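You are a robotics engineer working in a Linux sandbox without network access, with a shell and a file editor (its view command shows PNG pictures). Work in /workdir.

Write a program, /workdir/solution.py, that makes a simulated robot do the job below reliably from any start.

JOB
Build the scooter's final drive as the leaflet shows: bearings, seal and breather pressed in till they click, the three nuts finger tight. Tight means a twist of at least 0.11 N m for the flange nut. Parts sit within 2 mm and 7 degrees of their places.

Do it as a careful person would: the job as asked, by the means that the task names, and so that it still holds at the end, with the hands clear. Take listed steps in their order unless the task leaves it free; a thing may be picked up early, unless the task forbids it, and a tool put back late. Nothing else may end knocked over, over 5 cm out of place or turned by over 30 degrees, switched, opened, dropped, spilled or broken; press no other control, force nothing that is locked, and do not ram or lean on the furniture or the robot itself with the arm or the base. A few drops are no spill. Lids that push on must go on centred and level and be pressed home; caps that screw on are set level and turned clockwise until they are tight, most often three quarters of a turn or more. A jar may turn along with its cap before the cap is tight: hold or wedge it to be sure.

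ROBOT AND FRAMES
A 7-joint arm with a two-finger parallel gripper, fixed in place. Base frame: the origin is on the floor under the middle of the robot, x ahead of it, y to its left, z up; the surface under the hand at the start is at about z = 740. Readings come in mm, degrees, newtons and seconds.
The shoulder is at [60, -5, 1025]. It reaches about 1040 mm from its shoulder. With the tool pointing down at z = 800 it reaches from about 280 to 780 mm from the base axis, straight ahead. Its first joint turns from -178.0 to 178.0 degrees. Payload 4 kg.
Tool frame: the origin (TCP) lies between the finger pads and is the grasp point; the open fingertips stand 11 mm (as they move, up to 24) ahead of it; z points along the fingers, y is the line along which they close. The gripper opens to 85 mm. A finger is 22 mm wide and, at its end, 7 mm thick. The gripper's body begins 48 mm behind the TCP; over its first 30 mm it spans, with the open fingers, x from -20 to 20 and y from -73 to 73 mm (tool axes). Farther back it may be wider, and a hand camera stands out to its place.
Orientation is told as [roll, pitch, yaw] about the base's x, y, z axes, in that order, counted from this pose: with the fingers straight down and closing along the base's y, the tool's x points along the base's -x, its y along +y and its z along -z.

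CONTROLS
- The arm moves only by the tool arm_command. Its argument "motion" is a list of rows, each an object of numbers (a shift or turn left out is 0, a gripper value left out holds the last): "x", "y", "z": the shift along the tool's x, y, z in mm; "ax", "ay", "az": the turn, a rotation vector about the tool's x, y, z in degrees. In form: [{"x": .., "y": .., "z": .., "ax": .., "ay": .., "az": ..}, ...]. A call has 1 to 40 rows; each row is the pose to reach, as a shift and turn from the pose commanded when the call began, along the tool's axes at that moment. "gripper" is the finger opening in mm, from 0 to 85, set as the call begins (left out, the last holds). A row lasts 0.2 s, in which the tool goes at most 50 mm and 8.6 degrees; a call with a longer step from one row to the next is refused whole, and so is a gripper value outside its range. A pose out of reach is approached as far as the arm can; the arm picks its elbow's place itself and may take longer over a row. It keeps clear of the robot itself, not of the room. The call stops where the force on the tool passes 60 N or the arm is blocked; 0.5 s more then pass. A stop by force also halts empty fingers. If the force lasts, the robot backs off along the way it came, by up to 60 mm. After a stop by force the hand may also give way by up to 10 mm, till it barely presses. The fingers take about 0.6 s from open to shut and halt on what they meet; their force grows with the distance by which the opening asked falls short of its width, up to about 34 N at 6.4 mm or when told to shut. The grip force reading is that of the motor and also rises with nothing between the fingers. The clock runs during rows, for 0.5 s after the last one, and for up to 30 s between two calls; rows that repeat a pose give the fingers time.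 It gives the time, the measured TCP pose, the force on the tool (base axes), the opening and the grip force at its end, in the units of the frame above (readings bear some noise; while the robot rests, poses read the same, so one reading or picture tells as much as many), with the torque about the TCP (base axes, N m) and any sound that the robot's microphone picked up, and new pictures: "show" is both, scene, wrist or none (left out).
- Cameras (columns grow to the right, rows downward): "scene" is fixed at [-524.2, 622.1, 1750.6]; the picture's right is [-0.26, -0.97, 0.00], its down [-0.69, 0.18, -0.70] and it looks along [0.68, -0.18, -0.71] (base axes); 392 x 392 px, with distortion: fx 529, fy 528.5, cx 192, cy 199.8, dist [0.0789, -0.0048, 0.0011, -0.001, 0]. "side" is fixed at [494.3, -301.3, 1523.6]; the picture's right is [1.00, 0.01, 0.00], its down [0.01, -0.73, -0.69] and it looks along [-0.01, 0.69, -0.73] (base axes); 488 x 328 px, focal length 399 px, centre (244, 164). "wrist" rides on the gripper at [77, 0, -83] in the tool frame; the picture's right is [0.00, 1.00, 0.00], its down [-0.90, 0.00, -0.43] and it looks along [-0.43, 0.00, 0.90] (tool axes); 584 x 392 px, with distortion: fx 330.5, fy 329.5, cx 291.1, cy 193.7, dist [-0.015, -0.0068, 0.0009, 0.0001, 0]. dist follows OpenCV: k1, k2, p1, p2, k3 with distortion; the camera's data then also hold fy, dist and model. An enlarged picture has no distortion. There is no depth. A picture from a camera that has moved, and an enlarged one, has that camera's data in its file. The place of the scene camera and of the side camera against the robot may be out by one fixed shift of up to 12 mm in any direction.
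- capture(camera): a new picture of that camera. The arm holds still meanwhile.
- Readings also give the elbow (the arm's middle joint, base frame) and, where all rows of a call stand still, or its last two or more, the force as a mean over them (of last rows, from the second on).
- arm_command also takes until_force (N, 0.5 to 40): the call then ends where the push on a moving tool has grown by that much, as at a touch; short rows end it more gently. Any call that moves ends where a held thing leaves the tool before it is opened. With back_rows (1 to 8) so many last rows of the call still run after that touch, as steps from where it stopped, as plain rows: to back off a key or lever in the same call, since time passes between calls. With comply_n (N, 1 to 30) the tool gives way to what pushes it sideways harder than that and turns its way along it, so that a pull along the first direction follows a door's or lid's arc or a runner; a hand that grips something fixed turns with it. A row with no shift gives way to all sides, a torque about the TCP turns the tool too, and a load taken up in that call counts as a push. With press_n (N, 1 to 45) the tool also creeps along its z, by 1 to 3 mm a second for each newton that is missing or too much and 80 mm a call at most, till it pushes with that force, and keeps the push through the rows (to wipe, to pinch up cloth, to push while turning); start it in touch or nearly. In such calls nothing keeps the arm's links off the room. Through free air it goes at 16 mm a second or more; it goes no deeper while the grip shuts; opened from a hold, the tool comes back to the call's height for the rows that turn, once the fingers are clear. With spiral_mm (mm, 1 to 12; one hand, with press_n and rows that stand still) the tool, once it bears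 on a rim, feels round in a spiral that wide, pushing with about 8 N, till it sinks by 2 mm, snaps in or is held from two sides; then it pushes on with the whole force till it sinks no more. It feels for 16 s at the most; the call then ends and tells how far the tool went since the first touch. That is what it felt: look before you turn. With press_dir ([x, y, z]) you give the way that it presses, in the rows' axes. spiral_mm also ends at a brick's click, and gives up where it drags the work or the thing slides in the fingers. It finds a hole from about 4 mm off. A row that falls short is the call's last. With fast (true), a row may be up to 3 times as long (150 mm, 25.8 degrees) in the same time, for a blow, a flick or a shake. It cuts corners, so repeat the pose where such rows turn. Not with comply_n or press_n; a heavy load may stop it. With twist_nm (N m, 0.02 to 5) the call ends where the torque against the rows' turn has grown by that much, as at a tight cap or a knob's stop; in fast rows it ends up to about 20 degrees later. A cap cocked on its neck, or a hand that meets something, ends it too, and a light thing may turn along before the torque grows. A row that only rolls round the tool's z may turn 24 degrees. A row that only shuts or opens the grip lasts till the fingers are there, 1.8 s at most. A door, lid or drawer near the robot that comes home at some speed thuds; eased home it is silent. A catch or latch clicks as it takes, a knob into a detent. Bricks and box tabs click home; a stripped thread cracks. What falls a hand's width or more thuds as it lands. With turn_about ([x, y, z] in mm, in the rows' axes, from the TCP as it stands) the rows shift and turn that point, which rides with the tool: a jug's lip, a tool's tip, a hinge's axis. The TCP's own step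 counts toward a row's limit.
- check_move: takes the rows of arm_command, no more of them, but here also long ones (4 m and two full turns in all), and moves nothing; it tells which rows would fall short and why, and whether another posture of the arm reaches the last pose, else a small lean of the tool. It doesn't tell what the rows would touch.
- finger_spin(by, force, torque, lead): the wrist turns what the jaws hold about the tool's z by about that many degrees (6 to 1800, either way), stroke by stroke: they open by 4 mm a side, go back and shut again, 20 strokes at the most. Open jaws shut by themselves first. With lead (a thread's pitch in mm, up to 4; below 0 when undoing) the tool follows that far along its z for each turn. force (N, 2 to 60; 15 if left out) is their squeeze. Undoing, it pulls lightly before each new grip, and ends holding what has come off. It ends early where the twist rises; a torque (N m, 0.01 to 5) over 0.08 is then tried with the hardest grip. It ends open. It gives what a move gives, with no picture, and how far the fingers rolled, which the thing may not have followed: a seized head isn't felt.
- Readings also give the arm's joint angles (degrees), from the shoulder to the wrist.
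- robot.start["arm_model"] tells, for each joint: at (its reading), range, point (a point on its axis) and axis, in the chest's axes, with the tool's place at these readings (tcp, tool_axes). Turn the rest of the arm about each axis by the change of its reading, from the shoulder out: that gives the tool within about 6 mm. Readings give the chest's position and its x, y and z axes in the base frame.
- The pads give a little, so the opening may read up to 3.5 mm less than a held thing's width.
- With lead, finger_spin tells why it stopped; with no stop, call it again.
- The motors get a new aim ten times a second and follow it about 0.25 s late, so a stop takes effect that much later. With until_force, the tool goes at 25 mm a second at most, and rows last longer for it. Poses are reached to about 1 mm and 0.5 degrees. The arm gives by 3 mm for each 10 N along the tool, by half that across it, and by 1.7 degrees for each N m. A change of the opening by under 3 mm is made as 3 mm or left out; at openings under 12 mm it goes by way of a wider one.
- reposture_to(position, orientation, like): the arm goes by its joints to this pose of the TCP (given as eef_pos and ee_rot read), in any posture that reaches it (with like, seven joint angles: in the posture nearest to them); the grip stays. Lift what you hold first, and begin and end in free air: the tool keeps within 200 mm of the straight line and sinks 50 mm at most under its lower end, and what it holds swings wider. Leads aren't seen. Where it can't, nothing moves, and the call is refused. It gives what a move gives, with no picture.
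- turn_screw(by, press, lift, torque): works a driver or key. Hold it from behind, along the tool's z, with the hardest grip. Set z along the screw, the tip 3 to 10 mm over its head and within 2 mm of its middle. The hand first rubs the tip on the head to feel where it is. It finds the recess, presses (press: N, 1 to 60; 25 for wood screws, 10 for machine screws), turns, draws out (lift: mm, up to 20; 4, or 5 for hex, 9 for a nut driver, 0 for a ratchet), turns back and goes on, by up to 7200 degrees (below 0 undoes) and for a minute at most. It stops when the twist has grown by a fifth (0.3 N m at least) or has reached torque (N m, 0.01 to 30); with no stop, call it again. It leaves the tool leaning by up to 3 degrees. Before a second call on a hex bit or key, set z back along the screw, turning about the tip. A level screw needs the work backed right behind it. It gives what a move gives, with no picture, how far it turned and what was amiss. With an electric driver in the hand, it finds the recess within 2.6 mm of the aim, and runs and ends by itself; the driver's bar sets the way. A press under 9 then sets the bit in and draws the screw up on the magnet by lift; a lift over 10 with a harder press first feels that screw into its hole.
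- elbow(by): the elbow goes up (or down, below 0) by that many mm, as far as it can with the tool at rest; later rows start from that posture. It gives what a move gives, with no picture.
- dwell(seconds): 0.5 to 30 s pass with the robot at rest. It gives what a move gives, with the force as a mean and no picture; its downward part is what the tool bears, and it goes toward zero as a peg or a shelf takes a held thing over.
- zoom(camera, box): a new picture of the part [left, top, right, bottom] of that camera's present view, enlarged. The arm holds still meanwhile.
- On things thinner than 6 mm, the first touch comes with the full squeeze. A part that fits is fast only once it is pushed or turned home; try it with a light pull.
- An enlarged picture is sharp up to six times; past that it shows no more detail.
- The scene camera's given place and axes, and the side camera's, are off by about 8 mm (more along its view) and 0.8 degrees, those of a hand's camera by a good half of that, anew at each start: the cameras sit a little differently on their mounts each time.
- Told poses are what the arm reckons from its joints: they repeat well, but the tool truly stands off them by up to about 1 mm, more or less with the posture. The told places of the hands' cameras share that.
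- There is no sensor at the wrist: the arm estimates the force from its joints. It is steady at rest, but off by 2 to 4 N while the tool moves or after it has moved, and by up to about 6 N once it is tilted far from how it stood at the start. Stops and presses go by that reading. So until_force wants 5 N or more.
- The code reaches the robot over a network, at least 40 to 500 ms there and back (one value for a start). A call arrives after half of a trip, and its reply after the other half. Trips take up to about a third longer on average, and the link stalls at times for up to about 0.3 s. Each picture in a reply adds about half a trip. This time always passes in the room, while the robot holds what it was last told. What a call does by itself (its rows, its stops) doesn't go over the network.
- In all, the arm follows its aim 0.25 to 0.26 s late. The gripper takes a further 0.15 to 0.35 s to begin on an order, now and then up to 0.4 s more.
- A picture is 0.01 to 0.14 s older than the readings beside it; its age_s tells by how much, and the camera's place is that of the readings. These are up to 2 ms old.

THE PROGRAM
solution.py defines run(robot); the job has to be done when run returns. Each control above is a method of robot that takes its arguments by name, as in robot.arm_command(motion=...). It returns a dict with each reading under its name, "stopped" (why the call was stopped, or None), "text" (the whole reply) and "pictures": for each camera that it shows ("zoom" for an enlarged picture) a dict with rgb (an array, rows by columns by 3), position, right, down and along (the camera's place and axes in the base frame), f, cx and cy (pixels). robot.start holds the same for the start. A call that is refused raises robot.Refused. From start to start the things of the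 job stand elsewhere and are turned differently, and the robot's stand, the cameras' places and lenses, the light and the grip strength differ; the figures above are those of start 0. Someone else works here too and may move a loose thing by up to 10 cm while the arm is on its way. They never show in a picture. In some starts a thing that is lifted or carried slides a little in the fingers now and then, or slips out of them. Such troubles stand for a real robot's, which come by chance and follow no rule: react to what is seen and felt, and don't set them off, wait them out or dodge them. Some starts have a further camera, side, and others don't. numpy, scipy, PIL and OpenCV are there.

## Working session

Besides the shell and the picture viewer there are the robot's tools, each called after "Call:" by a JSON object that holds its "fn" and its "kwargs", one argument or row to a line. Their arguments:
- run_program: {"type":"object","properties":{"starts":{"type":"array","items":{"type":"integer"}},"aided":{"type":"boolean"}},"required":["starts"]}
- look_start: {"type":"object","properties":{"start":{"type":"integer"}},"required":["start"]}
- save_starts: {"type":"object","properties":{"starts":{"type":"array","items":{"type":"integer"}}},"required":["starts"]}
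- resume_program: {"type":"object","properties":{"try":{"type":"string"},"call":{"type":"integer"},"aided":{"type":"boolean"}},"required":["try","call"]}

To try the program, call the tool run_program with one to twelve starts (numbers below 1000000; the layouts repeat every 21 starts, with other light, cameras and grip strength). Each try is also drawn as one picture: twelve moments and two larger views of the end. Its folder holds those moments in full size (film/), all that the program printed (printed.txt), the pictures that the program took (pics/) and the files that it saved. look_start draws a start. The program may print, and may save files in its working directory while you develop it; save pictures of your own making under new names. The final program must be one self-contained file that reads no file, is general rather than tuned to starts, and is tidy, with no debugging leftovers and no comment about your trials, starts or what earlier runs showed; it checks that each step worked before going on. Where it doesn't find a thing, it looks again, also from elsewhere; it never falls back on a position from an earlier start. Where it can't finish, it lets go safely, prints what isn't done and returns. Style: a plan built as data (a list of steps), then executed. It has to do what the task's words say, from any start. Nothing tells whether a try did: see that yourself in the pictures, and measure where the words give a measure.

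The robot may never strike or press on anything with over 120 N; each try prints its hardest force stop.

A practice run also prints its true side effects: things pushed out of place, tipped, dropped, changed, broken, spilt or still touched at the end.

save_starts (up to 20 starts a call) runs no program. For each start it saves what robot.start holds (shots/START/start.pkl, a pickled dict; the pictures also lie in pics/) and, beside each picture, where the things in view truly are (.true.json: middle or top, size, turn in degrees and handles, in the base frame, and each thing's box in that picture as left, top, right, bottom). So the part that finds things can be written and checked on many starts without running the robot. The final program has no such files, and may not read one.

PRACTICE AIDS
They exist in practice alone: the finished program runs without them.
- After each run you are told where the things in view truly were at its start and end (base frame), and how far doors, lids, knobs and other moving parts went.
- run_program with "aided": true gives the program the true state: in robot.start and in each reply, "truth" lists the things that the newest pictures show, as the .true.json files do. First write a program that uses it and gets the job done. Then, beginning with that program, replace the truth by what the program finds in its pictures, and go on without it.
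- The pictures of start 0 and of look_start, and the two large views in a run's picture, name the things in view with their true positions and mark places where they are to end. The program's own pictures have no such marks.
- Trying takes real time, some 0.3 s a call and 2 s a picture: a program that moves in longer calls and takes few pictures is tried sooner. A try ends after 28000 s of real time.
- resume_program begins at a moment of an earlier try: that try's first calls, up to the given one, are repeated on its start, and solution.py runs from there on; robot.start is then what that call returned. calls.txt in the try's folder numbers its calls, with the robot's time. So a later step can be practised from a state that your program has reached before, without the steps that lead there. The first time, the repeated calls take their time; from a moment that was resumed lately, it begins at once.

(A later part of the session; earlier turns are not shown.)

```bash
cd /workdir && sed -n 1,400p dev/job.py
```

```text
# ---------------------------------------------------------------- the job

TABLE_Z = 740.8
TABLE, MAT, RACK = 0.0, 4.2, 11.1
CLEAR = 110.0
PITCH = 1.25
TRIES = 8


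@dataclass(frozen=True)
class Grip:
    """How a kind of part is held: the width and spot gripped, and the fingertips' height over its foot."""
    width: float
    tips: float
    spots: tuple = tuple((0, 0, yaw) for yaw in range(0, 360, 15))
    aside: float = 0.0
    floors: tuple = (MAT, TABLE)
    squeeze: float = 85.0


GRIPS = {
    "cover": Grip(22, 45),
    "gasket": Grip(16, -5, spots=((10, -43.55, -4.6), (10, -43.55, 175.4)), floors=(RACK, MAT, TABLE), squeeze=1),
    "large gear": Grip(23, 11.5),
    "small gear": Grip(23, 11),
    "bearing": Grip(35, 2.2),
    "input shaft": Grip(14.7, 36.8),
    "nut": Grip(14, 3.5, spots=tuple((0, 0, yaw) for yaw in range(0, 360, 60))),
    "breather": Grip(15, 4),
    "collar": Grip(22, 1.2),
    "output shaft": Grip(14.7, 48),
    "countershaft": Grip(14.7, 29),
    "washer": Grip(28, -5.3, floors=(RACK, MAT, TABLE), squeeze=4),
    "seal": Grip(28, 1.2, squeeze=3.5),
    "dowel": Grip(8, 12, aside=3),
}


@dataclass(frozen=True)
class Step:
    """One part to fit. Its foot ends at place (case frame). The heights are counted from there: it starts
    to engage at entry, is let go at release, and stays at rest until the finish brings it home.
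    It is lowered with up to push newtons. A gear's teeth go between those of its mate."""
    name: str
    kind: str
    place: tuple
    entry: float
    release: float = 0.0
    rest: float = 0.0
    finish: str = "settle"
    push: float = 10.0
    mate: str = None


PLAN = [
    Step("wide-end bearing", "bearing", (42, 0, 17), 7, release=5, rest=2, finish="press"),
    Step("middle bearing", "bearing", (-2, 0, 17), 7, release=5, rest=2, finish="press"),
    Step("narrow-end bearing", "bearing", (-42, 0, 17), 10, release=10, rest=2, finish="press"),
    Step("countershaft", "countershaft", (-2, 0, 17.3), 10.7),
    Step("output shaft", "output shaft", (42, 0, 17.5), 10.5),
    Step("large gear", "large gear", (42, 0, 30.7), 67.5, mate="countershaft"),
    Step("collar", "collar", (42, 0, 51), 47),
    Step("input shaft", "input shaft", (-42, 0, 17.7), 11.5),
    Step("small gear", "small gear", (-2, 0, 42.2), 26, mate="input shaft"),
    Step("washer", "washer", (-2, 0, 57.7), 10, release=2),
    Step("first dowel", "dowel", (*DOWEL_HOLES[0], 17.5), 10.5),
    Step("second dowel", "dowel", (*DOWEL_HOLES[1], 17.5), 10.5),
    Step("gasket", "gasket", (0, 0, 28), 58, release=30.5, finish="leave"),
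    Step("cover", "cover", (0, 0, 29.5), 68.5),
    Step("first nut", "nut", (*STUDS[0], 72), 14, rest=7, finish="screw"),
    Step("second nut", "nut", (*STUDS[1], 72), 14, rest=7, finish="screw"),
    Step("third nut", "nut", (*STUDS[2], 72), 14, rest=7, finish="screw"),
    Step("seal", "seal", (42, 0, 71.5), 26.5, release=4, rest=2, finish="press"),
    Step("breather", "breather", (*NIPPLE, 72), 8, rest=4, finish="press", push=18),
]


class Part:
    def __init__(self, kind, pose):
        self.kind, self.shape, self.pose = kind, SHAPES[kind], pose

    @property
    def point(self):
        return self.pose[:3, 3]

    @property
    def middle(self):
        return apply(self.pose, self.shape.height / 2 * UP)

    @property
    def size(self):
        return max(self.shape.radius, self.shape.height / 2)

    @property
    def solids(self):
        return self.shape.solids_at(self.pose)

    def seen_in(self, view):
        return (view.match(self.shape, self.pose)[0] > 0.62 * self.shape.usual
                and view.has_colour(self.shape, self.pose))


def solids_of(parts):
    return np.vstack([np.zeros((0, 6))] + [part.solids for part in parts])


def grasp_pose(grip, spot, lean):
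    """The hand's pose in the part's frame: the pads' lowest corners are grip.tips above its foot."""
    along = grip.aside - min(7.5, lean / 3)
    height = grip.tips + (11 + along) * np.sin(np.radians(lean))
    return hand_pose((*spot[:2], height), spot[2], lean) @ pose_of((-along, 0, -tip_reach(grip.width)))


def bearing_of_mats(picture):
    """The bearing of the blue mats in a fixed camera's picture, or None."""
    hsv = cv2.cvtColor(np.ascontiguousarray(picture["rgb"], np.uint8), cv2.COLOR_RGB2HSV)
    rows, columns = np.nonzero(cv2.inRange(hsv, (98, 85, 60), (120, 255, 255)))
    rays = (np.outer(columns - picture["cx"], picture["right"]) + np.outer(rows - picture["cy"], picture["down"])
            + picture["f"] * np.array(picture["along"]))
    eye = np.array(picture["position"])
    spots = (eye + rays * (TABLE_Z - eye[2]) / rays[:, 2:] - SHOULDER)[:, :2]
    spots = spots[abs(norm(spots, axis=1) - 575) < 225]
    if len(spots) < 500:
        return None
    return float(np.percentile(np.degrees(np.arctan2(spots[:, 1], spots[:, 0])), [5, 95]).mean())


def strain(pose):
    """A penalty for a pose of the hand that twists the wrist or stretches the arm."""
    twist = abs(polar(pose)[3])
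    return twist / 150 + max(0, twist - MOST_TWIST) + max(0, stretch(pose) - ARM_SPAN)


class Job:
    """Loose parts are known in the base frame, built ones in the case's, the held one in the hand's."""

    def __init__(self, robot):
        self.robot, self.arm = robot, Arm(robot)
        self.case = self.leaflet = None
        self.loose, self.built, self.bumps = [], {}, []
        self.held = self.placed = self.taken_from = self.lost_near = None
        self.under, self.offset = 24.0, np.zeros(3)

    # ---- what is known of the scene

    @property
    def floor(self):
        return TABLE_Z if self.case is None else self.case[2, 3]

    def assembly(self):
        return [Part("case", self.case)] + [Part(p.kind, self.case @ p.pose) for p in self.built.values()]

    def obstacles(self, near):
        parts = self.assembly() + self.loose + ([] if self.leaflet is None else [Part("leaflet", self.leaflet)])
        points = np.vstack([apply(part.pose, part.shape.skin) for part in parts] + self.bumps)
        return points[norm(points[:, :2] - near[:2], axis=1) < 130]

    def look(self, points, margin):
        view = self.arm.look_at(points, margin)
        view.solids = solids_of(self.assembly()[1:])
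        return view

    def on_case(self, part):
        return bool((abs(apply(inv(self.case), part.point)[:2]) < (100, 65)).all())

    # ---- getting about

    def aloft(self, pose, under=24.0):
        """The pose at the height where a thing that hangs so far under the TCP clears all parts."""
        return shifted(pose, (self.floor + CLEAR + under - pose[2, 3]) * UP)

    def travel(self, goal, under=24.0, **options):
        """Up, across at the nearer of the two ranges, and down. The fingers move only once they are up."""
        here, there = polar(self.arm.pose), polar(goal)
        height = self.floor + CLEAR + under
        way = []
        if abs(here[0] - there[0]) > 0.5 or norm(np.delete(here - there, 2)) > 8:
            if here[2] < height - 2:
                here[2] = height
                way.append(from_polar(*here))
                if options:
                    self.arm.move(way.pop())
            if abs(here[1] - there[1]) > 40 and abs(here[0] - there[0]) > 5:
                near, far = (there, here) if there[1] < here[1] else (here, there)
                way.append(from_polar(far[0], near[1], max(near[2], height), *near[3:]))
            if there[2] < height - 2:
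                there[2] = height
                way.append(from_polar(*there))
        self.arm.move(*way, goal, **options)

    def station(self, bearing, distance=587.0):
        """A high pose from which the camera looks straight down."""
        return from_polar(bearing, distance, self.floor + 371, 0, 25.5)

    def view_from(self, point, twist, height, margin):
        """A picture of the point from the side on which that twist of the wrist puts the camera."""
        aside = 0.45 * (height + 84 - point[2] + self.floor) - 77
        spot = point + aside * heading(bearing_of(point) + twist)
        for distance in np.arange(range_of(spot), 0, -10):
            pose = from_polar(bearing_of(spot), distance, self.floor + height, twist)
            if reachable(pose):
                self.travel(pose)
                return self.look(point, margin)

    def hover_over(self, part):
        distance = range_of(part.point)
        for lean in range(0, 50, 5):
            pose = from_polar(bearing_of(part.point) - np.degrees(45 / distance), distance - 45 - lean,
                              self.floor + CLEAR + 24, 0, lean)
            if reachable(pose):
                break
        self.travel(pose)

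    # ---- finding things

    def find_case(self):
        arm, shape = self.arm, SHAPES["case"]
        guesses = (bearing_of_mats(picture) for name, picture in self.robot.start["pictures"].items()
                   if name != "wrist")
        first = next((guess for guess in guesses if guess is not None), bearing_of(arm.pose[:3, 3]))
        arm.call("reposture_to", position=from_polar(first, 480, 1100)[:3, 3].tolist(),
                 orientation=[0, 25.5, float(wrap(first - 180))], like=[first, 0, 0, 95, 0, 60, 0])
        for turn in (0, 25, -25, 50, -50, 75, -75):
            arm.move(self.station(first + turn))
            found = detect([arm.picture((87, 60, 497, 335))], shape, [TABLE_Z], 1, ())
            if found and abs(range_of(found[0][:3, 3]) - 560) < 200:
                self.case = found[0]
                return
        raise Trouble("the gear case is nowhere to be seen")

    def calibrate(self):
        arm, centre = self.arm, self.case[:3, 3] + 33 * UP
        bearing, distance = bearing_of(centre), range_of(centre)
        stations = [from_polar(bearing, distance - 33, self.floor + 190, 0, 25.5)]
        for twist, turn, nearer in ((-120, 0, -20), (-40, 3.5, 0), (40, -3.5, 0), (120, 0, 20)):
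            stations.append(from_polar(bearing + turn, distance - nearer, self.floor + 160, twist))
        views = []
        for station in stations:
            arm.move(station)
            views.append(arm.look_at(centre, 85))
        arm.correction, self.case = calibrate(views, self.case)
        return min(view.match(SHAPES["case"], self.case)[0] for view in views) > 0.55

    def find_leaflet(self):
        bearing, shape = bearing_of(self.case[:3, 3]), SHAPES["leaflet"]
        self.travel(self.station(bearing))
        view = self.arm.picture((0, 0, *FRAME))
        pose = scan(view, shape, pose_of(self.case[:3, 3] + 150 * heading(bearing), bearing), 110, 28)
        pose = fit([view], shape, pose, (9, 9, 0, 0, 0, 5), reaches=(6, 3, 2))
        self.leaflet = pose if view.match(shape, pose)[0] > 0.6 else None

    def take_stock(self, views):
        """Look in the pictures for each part that the plan still needs and that isn't known."""
        for kind, grip in GRIPS.items():
            needed = sum(step.kind == kind and step.name not in self.built for step in PLAN)
            missing = needed - sum(part.kind == kind for part in self.loose)
            if missing > 0:
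                taken = solids_of(self.assembly() + self.loose)
                for view in views:
                    view.solids = taken[taken[:, 5] > self.floor + 20]
                floors = [self.floor + level for level in grip.floors]
                self.loose += [Part(kind, pose) for pose in detect(views, SHAPES[kind], floors, missing, taken)]

    def survey(self, turns=(22, 44, 0, -22, -44)):
        views = []
        for turn in turns:
            self.travel(self.station(bearing_of(self.case[:3, 3]) + turn), gripper=85.0)
            views += [self.arm.picture((116, top, 468, top + 236)) for top in (0, 156)]
        self.take_stock(views)

    def get_ready(self):
        """Find the case, calibrate the hand camera on it, and take stock of the bench."""
        for _ in range(3):
            self.case, self.arm.correction = None, np.eye(4)
            self.find_case()
            if self.calibrate():
                self.find_leaflet()
                self.survey()
                return
        raise Trouble("the views of the gear case don't agree")

    def search_near(self, point):
        views = []
        for side in (-1, 1):
            distance = min(range_of(point) - 25, 640)
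            self.travel(from_polar(bearing_of(point) + side * np.degrees(35 / distance), distance,
                                   self.floor + 230, 0, 25.5), gripper=85.0)
            views.append(self.arm.look_at(point, 140))
        self.take_stock(views)

    def seek(self, step):
        """Look for a part that has fallen."""
        point, self.lost_near = self.lost_near * (1, 1, 0) + (self.floor + 15) * UP, None
        self.search_near(point)
        views = [self.view_from(point, twist, 190, 100) for twist in (0, 120, -120)]

    def check_case(self, view):
        """Bring the case's pose up to date; tell whether the picture shows it there."""
        target = self.built.get("cover", Part("case", np.eye(4)))
        pose = self.case @ target.pose
        pose = fit([view], target.shape, scan(view, target.shape, pose, 2), (2, 2, 0, 0, 0, 1))
        if view.match(target.shape, pose)[0] < 0.28:
            return False
        self.case = pose @ inv(target.pose)
        return True

    def find_case_again(self):
        target, bearing = self.built.get("cover", Part("case", np.eye(4))), bearing_of(self.case[:3, 3])
        for turn in (0, 8, -8):
            self.travel(self.station(bearing + turn), self.under)
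            view = self.arm.look_at(self.case[:3, 3], 200)
            for pose in detect([view], target.shape, [self.floor + target.point[2]], 1, ()):
                self.case = pose @ inv(target.pose)
                return

    def locate(self, part, view, reach, floors=()):
        """Bring a loose part's pose up to date from a close picture; a part that has gone is sought."""
        view.solids = solids_of(other for other in self.assembly() + self.loose if other is not part)
        shape, turn = part.shape, 3 if part.shape.period == 360 or reach < 5 else 180
        starts = [shifted(part.pose, (self.floor + level - part.point[2]) * UP) for level in floors]
        part.pose = best_of([view], shape, [fit([view], shape, scan(view, shape, start, reach, turn),
                                                (3, 3, 0, 0, 0, 10)) for start in starts or [part.pose]])
        if not part.seen_in(view):
            self.loose.remove(part)
            self.search_near(part.point)
            raise Trouble(f"the {part.kind} is no longer where it was")

    def settle_floor(self, part, views):
        """Tell from two pictures what the part stands on."""
        sight = views[-1].eye - apply(part.pose, part.shape.height * UP)
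        choices = [fit(views, part.shape, shifted(part.pose, sight / sight[2] * (self.floor + level - part.point[2])),
                       (2, 2, 0, 0, 0, 3)) for level in GRIPS[part.kind].floors]
        part.pose = fit(views[-1:], part.shape, best_of(views, part.shape, choices, 0.15), (1, 1, 0, 0, 0, 3))

    # ---- planning

    def goal_yaws(self, step, part_yaw):
        """The turns of the part, in the case's frame, that suit this step."""
        period = SHAPES[step.kind].period
        if period == 360:
            return [0.0]
        if step.mate is None:
            return np.arange(0, 360, 15.0) + part_yaw
        mate = self.built[step.mate]
        toward = 0 if mate.point[0] > step.place[0] else 180
        phase = 0.5 - (yaw_of(mate.pose) - toward - 180) / mate.shape.period
        return toward + (phase + np.arange(round(360 / period))) * period

    def best_turn(self, held, frame, yaws, release, under):
        """Of the turns for setting a held part down in the frame, the best for the hand, after its merit."""
        width, points = GRIPS[held.kind].width, self.obstacles(frame[:3, 3])
        options = []
        for yaw in yaws:
            hand = frame @ pose_of(yaw=yaw) @ inv(held.pose)
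            room = min(clearance(shifted(hand, (release + rise) * UP), width + spare, points)
                       for rise, spare in ((4, 0), (4, 6), (20, 6)))
            options.append((min(room, 5) - strain(self.aloft(hand, under)), yaw))
        return max(options)

    def plan_placing(self, step, held, under):
        yaws = self.goal_yaws(step, yaw_of(held.pose))
        return self.best_turn(held, self.case @ pose_of(step.place), yaws, step.release, under)

    def plan_grasp(self, step, part):
        """The hand's pose in the part's frame, and how far the part then hangs under the TCP."""
        grip, points = GRIPS[part.kind], self.obstacles(part.point)
        options = []
        for spot in grip.spots:
            for lean in range(0, 46, 3):
                grasp = grasp_pose(grip, spot, lean)
                hand, under = part.pose @ grasp, max(24, grasp[2, 3])
                if reachable(hand) and reachable(self.aloft(hand, under)):
                    room = min(clearance(shifted(hand, rise * UP), grip.width + 9, points) for rise in (3, 30, 80))
                    options.append((min(room, 4) - lean / 12 - strain(hand), grasp, under))
                    if room > 3.5:
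                        break
        if not options:
            raise Trouble(f"the {part.kind} is out of reach")
        options.sort(key=lambda option: -option[0])
        if part.shape.period == 360:
            options = options[:30]
            options.sort(key=lambda option: -option[0]
                         - self.plan_placing(step, Part(part.kind, inv(option[1])), option[2])[0])
        return options[0][1:]

    # ---- handling parts

    def choose(self, step):
        """The part to take next: one that lies on the case, else the farthest."""
        for look_again in (None, self.survey):
            if look_again:
                look_again()
            parts = [part for part in self.loose if part.kind == step.kind]
            if parts:
                return max(parts, key=lambda part: (self.on_case(part), range_of(part.point)))
        raise Trouble(f"no {step.kind} is to be seen")

    def pick(self, step):
```

```bash
cd /workdir && sed -n 400,700p dev/job.py; cat dev/t19.py dev/x2.py dev/noscrew.py dev/show.py dev/z1.py dev/ev.py
```

```text
    def pick(self, step):
        arm, grip, part = self.arm, GRIPS[step.kind], self.choose(step)
        on_bench = not self.on_case(part)
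        self.hover_over(part)
        first = arm.look_at(part.middle, part.size + 20)
        self.locate(part, first, 12, grip.floors if on_bench else ())
        grasp, self.under = self.plan_grasp(step, part)
        rise = min(part.shape.height - grip.tips + 14, 40)
        self.travel(shifted(part.pose @ grasp, rise * UP), gripper=grip.width + 9.0)
        second = arm.look_at(part.middle, part.size + 8)
        self.locate(part, second, 4)
        if on_bench:
            self.settle_floor(part, [first, second])
        goal = part.pose @ grasp
        arm.move(shifted(goal, (rise - 6) * UP), goal, until_force=7)
        if arm.measured[2, 3] > goal[2, 3] + 2:
            self.bumps += [apply(arm.measured, (0, side * (arm.opening / 2 + 4), 24)) for side in (-1, 1)]
            raise Trouble(f"the fingers met something on their way down to the {part.kind}")
        self.locate(part, arm.look_at(part.middle, part.size + 6), 2)
        in_hand = inv(arm.pose) @ part.pose
        in_hand[1, 3] -= (in_hand @ grasp)[1, 3]
        arm.fingers(max(0, grip.width - grip.squeeze))
        if not arm.grips(grip.width):
            arm.fingers(grip.width + 9)
            raise Trouble(f"the fingers missed the {part.kind}")
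        self.loose.remove(part)
        self.held, arm.holding = Part(part.kind, in_hand), grip.width
        if on_bench:
            self.taken_from = part.pose
        arm.lift(14, stride=5)

    def let_go(self):
        """Open the fingers and raise them clear of the part; tell where it was left."""
        grip, part = GRIPS[self.held.kind], Part(self.held.kind, self.arm.pose @ self.held.pose)
        self.held = None
        self.arm.fingers(grip.width + 6)
        self.arm.lift(min(part.shape.height - grip.tips + 14, 40), stride=10)
        return part

    def put_back(self):
        """Set the held part down where it was taken from."""
        yaw = 0.0
        if abs(polar(self.taken_from @ inv(self.held.pose))[3]) > MOST_TWIST:
            yaw = self.best_turn(self.held, self.taken_from, range(0, 360, 15), 0, self.under)[1]
        hand = self.taken_from @ pose_of(yaw=yaw) @ inv(self.held.pose)
        self.travel(shifted(hand, 22 * UP), self.under)
        self.arm.move(shifted(hand, 16 * UP), hand, until_force=6)
        self.loose.append(self.let_go())

    def check_hold(self, view, doubt):
        """See how the held part sits: it may have slid along the fingers."""
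        shape, pose, axes = self.held.shape, view.hand @ self.held.pose, view.hand[:3, :3]
        slides = np.array([(0, y, z) for y in np.linspace(-1.2, 1.2, 7) for z in np.linspace(-6, 6, 31)])
        scores = view.match(shape, pose, slides @ axes.T, 0.25, 300) * (1 - 0.01 * abs(slides[:, 2]))
        pose = fit([view], shape, shifted(pose, axes @ slides[scores.argmax()]),
                   (3 if doubt else 0.2, 1, 3, 0.1, 0.3, 3), axes)
        self.held.pose = inv(view.hand) @ pose

    def sight_stud(self, step, view):
        """The cover has some play on the studs, so a nut is aimed at the stud itself."""
        shape, expected = SHAPES["stud"], self.case @ pose_of(step.place)
        if view.share(shape, expected) > 0.8:
            pose = fit([view], shape, scan(view, shape, expected, 1.5), (1, 1, 0, 0, 0, 0))
            if view.match(shape, pose)[0] > 0.45:
                self.offset = (inv(expected) @ pose)[:3, 3]

    def aim(self, step, doubt=False):
        """Look at the held part and its place together."""
        part = Part(step.kind, self.arm.pose @ self.held.pose)
        view = self.look([part.middle, apply(self.case, step.place)], max(45, part.size))
        solids, view.solids = view.solids, view.solids[:0]
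        self.check_hold(view, doubt)
        view.solids = np.vstack([solids, part.shape.solids_at(view.hand @ self.held.pose)])
        if not self.check_case(view):
            self.find_case_again()
            raise Trouble("the gear case is no longer where it was")
        if step.kind == "nut":
            self.sight_stud(step, view)

    def place_of(self, step, yaw=0.0, height=0.0):
        """The pose of a part that stands so high over its place."""
        return self.case @ pose_of(step.place + self.offset + height * UP, yaw)

    def hand_at(self, step, yaw, height):
        return self.place_of(step, yaw, height) @ inv(self.held.pose)

    def height_of(self, step, pose):
        return (inv(self.place_of(step)) @ pose)[2, 3]

    def lower(self, step, yaw, start):
        """Go down to the release height or to a touch; tell how high over its place the part then is."""
        self.arm.move(self.hand_at(step, yaw, start), self.hand_at(step, yaw, step.release or -3),
                      until_force=step.push)
        return self.height_of(step, self.arm.measured @ self.held.pose)

    def mesh(self, step, yaw, height):
        """Turn a gear that has come to rest on its mate's teeth till it goes between them."""
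        for turn in np.array([1, -2, 3]) * self.held.shape.period / 4:
            if height > 2.5:
                yaw += turn
                height = self.lower(step, yaw, height + 1.5)
        return yaw, height

    def place(self, step):
        """Bring the held part to its place and let it go there."""
        arm, enough = self.arm, max(step.entry - 5, max(step.release, step.rest) + 2.5)
        yaw = self.plan_placing(step, self.held, self.under)[1]
        headroom = 15 if step.kind == "nut" else 0
        self.travel(self.aloft(self.hand_at(step, yaw, 0), self.under + headroom), self.under)
        self.aim(step)
        for attempt in range(4):
            arm.move(self.hand_at(step, yaw, step.entry + 5), stride=20)
            self.aim(step, doubt=attempt > 0)
            height = self.lower(step, yaw, step.entry + 2)
            if step.mate and height < enough:
                yaw, height = self.mesh(step, yaw, height)
            if height < enough:
                arm.move(self.hand_at(step, yaw, height + 0.3))
                self.placed = self.let_go()
                return
            arm.lift(5, stride=10)
        self.put_back()
        raise Trouble(f"the {step.kind} doesn't go in")

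    # ---- checking and finishing

    def measure(self, step, views, highest):
        """The pose, at or straight over its place, in which the pictures show the placed part best."""
        shape = self.placed.shape
        home = self.place_of(step, yaw_of(inv(self.case) @ self.placed.pose))
        shifts = np.outer(np.arange(-1.6, highest, 0.4), UP)
        turns = np.arange(12) * shape.period / 12 if 0 < shape.period < 360 else [0]
        scores = np.array([sum(view.match(shape, home @ pose_of(yaw=turn), shifts, 0.4) for view in views)
                           for turn in turns])
        turn, shift = np.unravel_index(scores.argmax(), scores.shape)
        return fit(views, shape, shifted(home @ pose_of(yaw=turns[turn]), shifts[shift]), (0.7, 0.7, 5, 1, 1, 5))

    def gauge(self, step):
        """Look at the placed part, if in doubt from two sides; tell how far it stands above its final height."""
        part, shape, views = self.placed, self.placed.shape, []
        top, margin = part.point + shape.height * UP, max(40, shape.radius + 12)
        for highest, least in ((step.rest + 4, 0.72), (step.entry + 5, 0.5)):
            twist = polar(self.arm.pose)[3]
            view = (self.view_from(top, twist - np.copysign(80, twist), CLEAR + 34, margin) if views
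                    else self.look(top, margin))
            solids, view.solids = view.solids, np.vstack([view.solids, part.solids])
            self.check_case(view)
            view.solids = solids_of(self.assembly()) if step.kind == "dowel" else solids
            views = [earlier for earlier in views if earlier.share(shape, part.pose) > 0.25] + [view]
            pose = self.measure(step, views, highest)
            height = self.height_of(step, pose)
            seen = np.mean([view.match(shape, pose, blur=0.4)[0] for view in views]) > least * shape.usual
            if seen and height < highest - 2.3:
                part.pose = self.place_of(step, yaw_of(inv(self.case) @ pose), height)
                return height
        self.placed, self.lost_near = None, part.point
        raise Trouble(f"the {step.kind} isn't in its place")

    def push_down(self, height, force=None):
        """Touch the placed part with the fingertips, either side of its bore, and push with the force."""
        arm, part = self.arm, self.placed
        opening = 18.0 if part.shape.solids[:, 2].min() > 7 else 0.0
        spot, yaw = part.point + (part.shape.height + 24) * UP, hand_angles(arm.pose)[0]
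        points = self.obstacles(spot)
        top = max((hand_pose(spot, yaw + turn) for turn in sorted(range(-90, 91, 15), key=abs)),
                  key=lambda pose: min(clearance(pose, opening, points), 1.5) - 0.1 * strain(pose))
        self.travel(shifted(top, 10 * UP), gripper=opening)
        arm.move(shifted(top, -(max(height, 0) + 5) * UP), until_force=9)
        if force:
            arm.press(force)
        arm.move(shifted(top, 13 * UP), gripper=GRIPS[part.kind].width + 8.0)

    def take_up_again(self, step):
        self.loose.append(self.placed)
        self.placed = None
        raise Trouble(f"the {step.kind} doesn't go down")

    def leave(self, step, height):
        """Nothing is to be done to a part that lies in its place."""
        if height > 3:
            self.take_up_again(step)

    def settle(self, step, height):
        """Nudge down a part that has hung up."""
        if height > 1.7:
            self.push_down(height)
            self.leave(step, self.gauge(step))

    def press(self, step, height):
        """Push the part down till it clicks."""
        for force in (30, 40, 45):
            if not self.arm.clicked or height > 1.2:
                self.push_down(height, force)
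                height = self.gauge(step)
        if height > (1.2 if self.arm.clicked else 0.5):
            self.take_up_again(step)

    def take_hold_of_nut(self):
        """Put the open fingers round two flats, with the wrist wound back."""
        arm, grip = self.arm, GRIPS["nut"]
        holds = [self.placed.pose @ grasp_pose(grip, spot, 0) for spot in grip.spots]
        hold = max(holds, key=lambda pose: wrap(polar(pose)[3] + 180 - MOST_TWIST))
        arm.move(shifted(hold, 22 * UP), gripper=23.0)
        arm.move(shifted(hold, 14 * UP), hold, until_force=7)
        if arm.measured[2, 3] > hold[2, 3] + 4:
            raise Trouble("the fingers met something on their way down to the nut")

    def run_down(self, angle):
        """Turn the nut by so many degrees, in long strokes with a light grip."""
        arm = self.arm
        while angle > 60:
            if polar(arm.pose)[3] < 0:
                arm.roll(-300, gripper=23.0)
            turn = min(angle, polar(arm.pose)[3] + MOST_TWIST)
            arm.roll(turn, PITCH * turn / 360, gripper=11.0)
            angle -= turn
        arm.fingers(23)

    def tighten(self):
        """Turn the nut till the twist stops a fresh grip at once; tell whether it came to that."""
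        for _ in range(10):
            stopped = self.arm.call("finger_spin", by=200, force=15, torque=0.2, lead=PITCH) or ""
            if "twist" in stopped and abs(self.arm.reply["fingers rolled"]) < 10:
                return True
        return False

    def screw(self, step, height):
        """Run the nut down its stud and tighten it by feel."""
        for _ in range(3):
            if height > 1.9:
                self.take_hold_of_nut()
                self.run_down((min(height, step.rest) - 0.8) / PITCH * 360)
                self.arm.lift(22)
                height = self.gauge(step)
        self.take_hold_of_nut()
        tight = self.tighten()
        self.arm.lift(22)
        self.arm.call("elbow", by=300)
        if self.gauge(step) > 1.2 or not tight:
            raise Trouble("the nut doesn't come tight on the cover")

    # ---- the steps

    def get_clear(self):
        """Rise after a mishap, and note where a part has fallen."""
        if self.held and not self.arm.holding:
            self.held, self.lost_near = None, self.arm.pose[:3, 3]
        if not self.held and self.arm.reply["gripper_force"] > 2:
            self.arm.fingers(min(self.arm.opening + 8, 85))
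        self.travel(self.aloft(self.arm.pose, self.under), self.under)

    def do(self, step):
        """Fit one part and see that it sits. After a mishap the step is taken up from where it stands."""
        self.offset, self.arm.clicked, mishap = np.zeros(3), False, None
        for _ in range(TRIES):
            try:
                if mishap:
                    self.get_clear()
                if self.lost_near is not None:
                    self.seek(step)
                if not (self.held or self.placed):
                    self.pick(step)
                if self.held:
                    self.place(step)
                getattr(self, step.finish)(step, self.gauge(step))
            except Trouble as trouble:
                mishap = trouble
            else:
                yaw = yaw_of(inv(self.case) @ self.placed.pose)
                self.built[step.name], self.placed = Part(step.kind, pose_of(step.place, yaw)), None
                return
        raise mishap

    def withdraw(self):
        """Set down what is still held and raise the hand clear."""
        try:
            if self.arm.holding:
                self.put_back()
            if self.case is not None:
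                self.get_clear()
                self.travel(self.station(bearing_of(self.case[:3, 3])))
        except Trouble as trouble:
            print(f"The hand could not withdraw: {trouble}.")


def run(robot):
    job = Job(robot)
    try:
        job.get_ready()
        for step in PLAN:
            job.do(step)
    except Trouble as trouble:
        left = ", ".join(step.name for step in PLAN if step.name not in job.built)
        print(f"Stopped because {trouble}. Not done: {left}.")
    job.withdraw()
"""offline test of the tumbled search: t19.py run step last_pic count"""
from z1 import *
import time
def case_of(d,k,idx,show=True):
    D=load(d) if isinstance(d,str) else d;st=D['states'][k];case=st['d']['case'];kind=PLAN[k].kind
    V=[view(D,i) for i in idx]
    known=[Part('case',case)]+[Part(a,case@b) for a,b in st['built'].values()]
    loose=[Part(a,b) for a,b in st['loose']];mine=[p for p in loose if p.kind==kind]
    loose.remove(max(mine,key=lambda p:range_of(p.point)));sol=solids_of(known+loose)
    for v in V:v.solids=sol
    pt=(V[0].hand[:3,3]+V[1].hand[:3,3])/2;pt=pt+25*heading(bearing_of(pt));t=time.time()
    R=find_tumbled(V,TUMBLED[kind],pt,case[2,3],sol);sh=TUMBLED[kind]
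    print(kind,'%.0fs'%(time.time()-t),[(round(float(q),2),apply(P,sh.middle).round().astype(int).tolist(),round(tilt_of(P))) for q,P in R[:5]])
    D2=dict(D,log=[])
    return [crop(D2,i,apply(R[0][1],sh.middle),sh.size*1.8,250,[v.outline(sh,R[0][1])[0]]) for i,v in zip(idx,V)]
if __name__=='__main__':
    ims=case_of('runs/019_start35',5,range(53,58))
    import re
    for s,k in ((34,17),(36,1),(34,6)):
        t=open(f'runs/019_start{s}/trace.txt').read();t=t[t.index(f'=== step {k} '):];n=int(re.search(r'# seek (\d+)',t)[1])
        ims+=case_of(f'runs/019_start{s}',k,range(n-5,n))
    ims+=case_of('runs/017_start31',17,[141,142])
    mont(ims,5,'pics/t.png')

def _t(s, step, height):
    s.arm.roll(-100); s.arm.call("elbow", by=300); s.arm.call("elbow", by=300); s.arm.roll(100)
    s.push_down(height); s.gauge(step); s.placed.shape.usual *= 1.6
    try: s.gauge(step)
    finally: s.placed.shape.usual /= 1.6
Job.settle = _t
_press = Job.press
def _p(s, step, height):
    if not CFG.get("again"):
        CFG["again"] = 1; s.take_up_again(step)
    _press(s, step, height)
Job.press = _p
_place = Job.place
def _pl(s, step):
    if CFG.get("again") == 1:
        CFG["again"] = 2; s.put_back(); raise Trouble("test")
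    _place(s, step)
Job.place = _pl

Job.screw = lambda s, step, height: None
"""show.py run_dir 'pic indices' cols [width] [crop]: pictures with the last fits drawn"""
from tools import *
from lib import *
def load(d):
    D=pickle.load(open(d+'/log.pkl','rb'))
    for p in D['pics']: p['rgb']=cv2.imdecode(p['rgb'],1)
    return D
def view(D,i):
    p=D['pics'][i];return View(p,p['opening'],p['correction'])
if __name__=='__main__':
    D=load(sys.argv[1]);n=len(D['pics']);idx=[i%n for i in eval(sys.argv[2]) if i<n];ims=[]
    for i in idx:
        v=view(D,i);last={}
        for e in D['log']:
            if i==e['views'][-1]: last[e['kind']]=e
        im=v.image.astype(np.uint8).copy()
        for k,e in last.items():
            v.solids=e['solids']
            for u,w in v.project(v.outline(SHAPES[k],e['pose'])[0]): cv2.circle(im,(int(round(u*16)),int(round(w*16))),12,(255,0,255) if k!='case' else (0,255,0),-1,cv2.LINE_AA,4)
        ims.append(im)
    mont(ims,int(sys.argv[3]),'pics/t.png',int(sys.argv[4]) if len(sys.argv)>4 else None,idx)
from show import *
def crop(d,i,pt,half,size=600,items=None):
    D=d if isinstance(d,dict) else load(d);v=view(D,i);last={}
    for e in D['log']:
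        if i==e['views'][-1]: last[e['kind']]=e
    c=v.project(np.array(pt,float));h=half*v.scale(np.array(pt,float));k=size/2/h
    M=np.array([[k,0,size/2-c[0]*k],[0,k,size/2-c[1]*k]]);im=cv2.warpAffine(v.image.astype(np.uint8),M,(size,size),flags=cv2.INTER_CUBIC)
    for kind,e in last.items():
        v.solids=e['solids']
        for u,w in v.project(v.outline(SHAPES[kind],e['pose'])[0])@M[:,:2].T+M[:,2]: cv2.circle(im,(int(u*16),int(w*16)),22,(255,0,255),-1,cv2.LINE_AA,4)
    for P in items or []:
        for u,w in v.project(P)@M[:,:2].T+M[:,2]: cv2.circle(im,(int(u*16),int(w*16)),22,(0,255,0),-1,cv2.LINE_AA,4)
    return im
if __name__=='__main__':
    ims=[]
    for r,i,st in (('015',3,0),('015',4,0),('013',19,0),('015',10,1),('015',11,1),('015',18,2)):
        D=load(f'runs/{r}_start1');P=[e for e in D['log'] if e['views']==[i] and e['kind']=='cover'][-1]['pose']
        ims.append(crop(D,i,apply(P,(*STUDS[st],56)),28,items=[apply(P,ring(3,56.5,STUDS[st])[:,:3])]))
    mont(ims,3,'pics/t.png')
"""ev.py run_dir pattern before after : trace lines round events"""
import sys,re
L=open(sys.argv[1]+'/trace.txt').read().split('\n');b,a=int(sys.argv[3]),int(sys.argv[4]);last=-1
def short(l):
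    l=re.sub(r"^(\d+) \d+s ",r"\1 ",l);l=l.replace("'until_force'","uf").replace("'gripper'","g").replace("; the commanded pose is now the measured one","").replace("stopped in row","STOP")
    l=re.sub(r" t [\d.]+ "," ",l);l=re.sub(r"(\d+\.\d)\d+",r"\1",l);return re.sub(r" +"," ",l)[:200]
for i,l in enumerate(L):
    if re.search(sys.argv[2],l):
        if max(i-b,last+1)>last+1: print('...')
        for k in range(max(i-b,last+1),min(i+a+1,len(L))):
            last=k
            if 'zoom pic' in L[k]: continue
            same=lambda j:0<=j<len(L) and L[j].startswith('   fit') and L[j].split(']')[0]==L[k].split(']')[0]
            if same(k-1) and (same(k+1) or same(k-2)): continue
            print(short(L[k]))
```

```bash
cd /workdir/dev && python3 show.py ../runs/019_start35 "[7,8,9,10,13,14,15,16,53,55,56,57]" 3 500 2>&1 | tail -3; cd /workdir; cat dev/tools.py; ls runs | tail -20; ls pics | head -30
```

```text
import sys,pickle,glob,time;sys.path.insert(0,'/workdir/dev')
import numpy as np,cv2
from mont import mont
np.set_printoptions(precision=2,suppress=True,linewidth=170)
KIND={'gear case on its stand':'case','dark countershaft':'countershaft','long output shaft':'output shaft','golden input shaft':'input shaft','large final gear':'large gear','smaller counter gear':'small gear','bronze collar':'collar','countershaft washer':'washer','case dowel':'dowel','green case gasket':'gasket','gear case cover':'cover','ball bearing':'bearing','flange nut':'nut','oil seal':'seal','red breather cap':'breather','seal':'seal','breather':'breather'}
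def overlay(v,items,scale=1,crop=None,r=10):
    im=cv2.resize(v.image.astype(np.uint8),None,fx=scale,fy=scale,interpolation=cv2.INTER_CUBIC)
    allp=[]
    for shape,pose in items:
        P=(v.project(v.outline(shape,pose)[0])+.5)*scale-.5;allp.append(P)
        for u,w in P: cv2.circle(im,(int(round(u*16)),int(round(w*16))),r,(255,0,255),-1,cv2.LINE_AA,4)
    if crop and len(allp[0]):
        P=allp[0];c=(P.min(0)+P.max(0))/2;h=(P.max(0)-P.min(0)).max()/2*1.15+8
        M=np.array([[crop/2/h,0,crop/2-c[0]*crop/2/h],[0,crop/2/h,crop/2-c[1]*crop/2/h]])
        im=cv2.warpAffine(v.image.astype(np.uint8),M,(crop,crop),flags=cv2.INTER_CUBIC)
        for P in allp:
            for u,w in ((P+.5)/scale-.5)@M[:,:2].T+M[:,2]: cv2.circle(im,(int(round(u*16)),int(round(w*16))),r,(255,0,255),-1,cv2.LINE_AA,4)
    return im
017_start27
017_start28
017_start29
017_start30
017_start31
017_start32
018_start25
018_start7
019_start33
019_start34
019_start35
019_start36
019_start37
019_start38
019_start39
019_start40
019_start41
019_start42
019_start43
019_start44
all_scene_a.png
all_scene_b.png
t.png
t1.png
t2.png
```

View /workdir/pics/t.png

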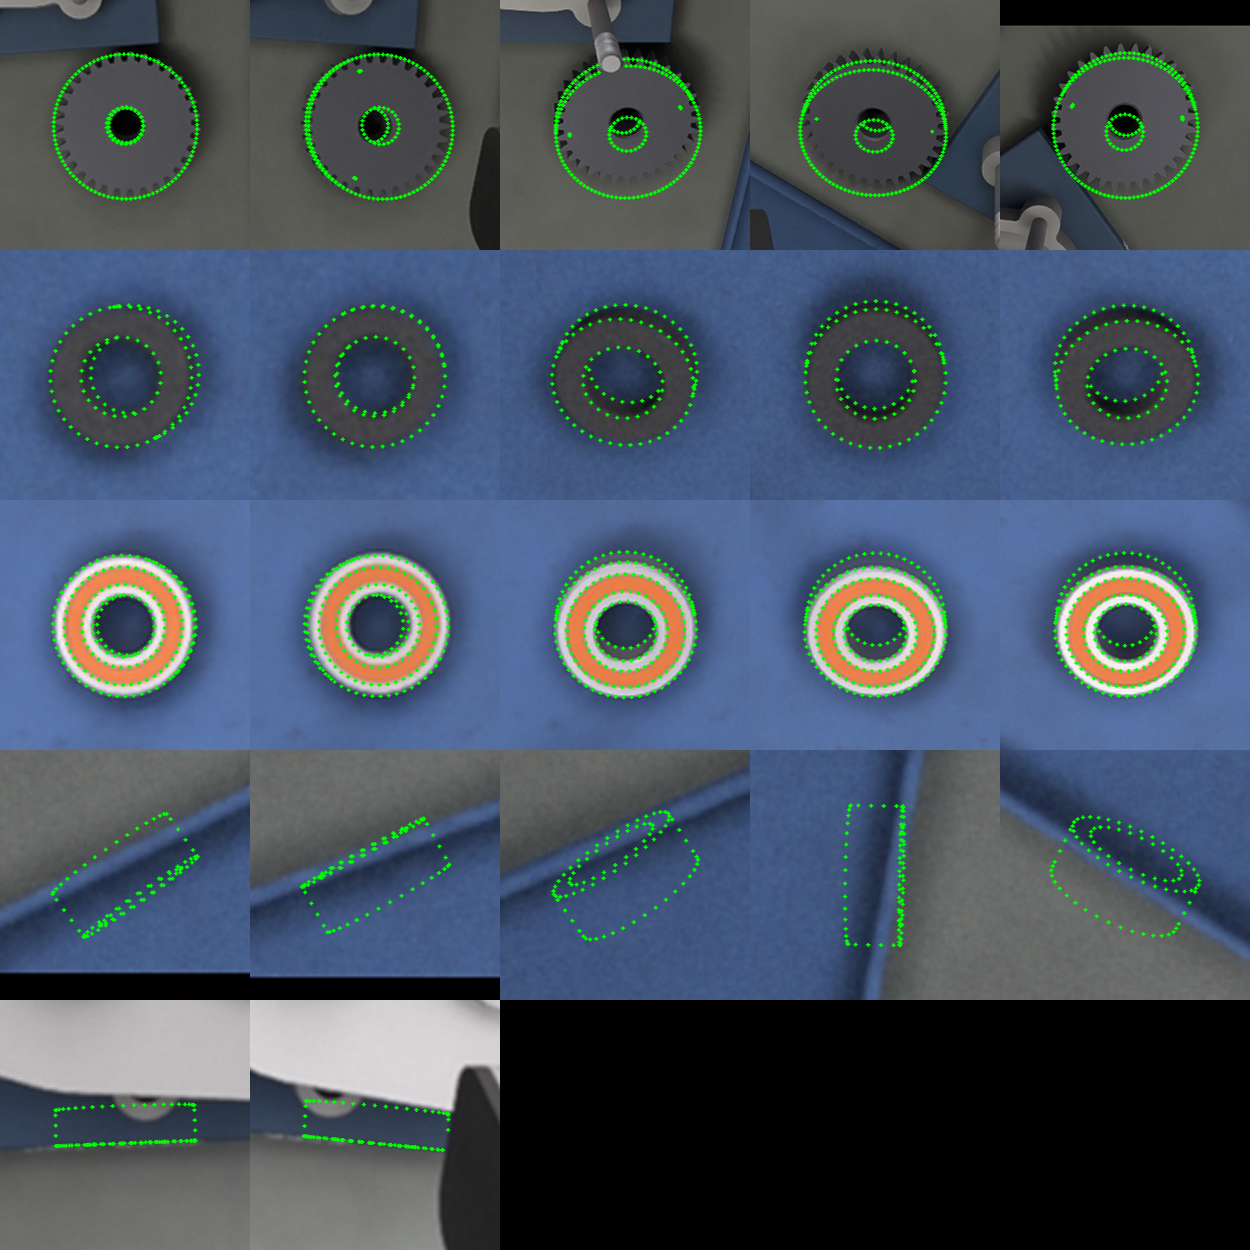

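```bash
cd /workdir && python3 dev/show.py runs/019_start35 "[7,8,9,10,13,14,15,16,53,55,56,57]" 3 500 2>&1 | tail -3; cp -r dev dev_bak3
```

```text
(no output)
```

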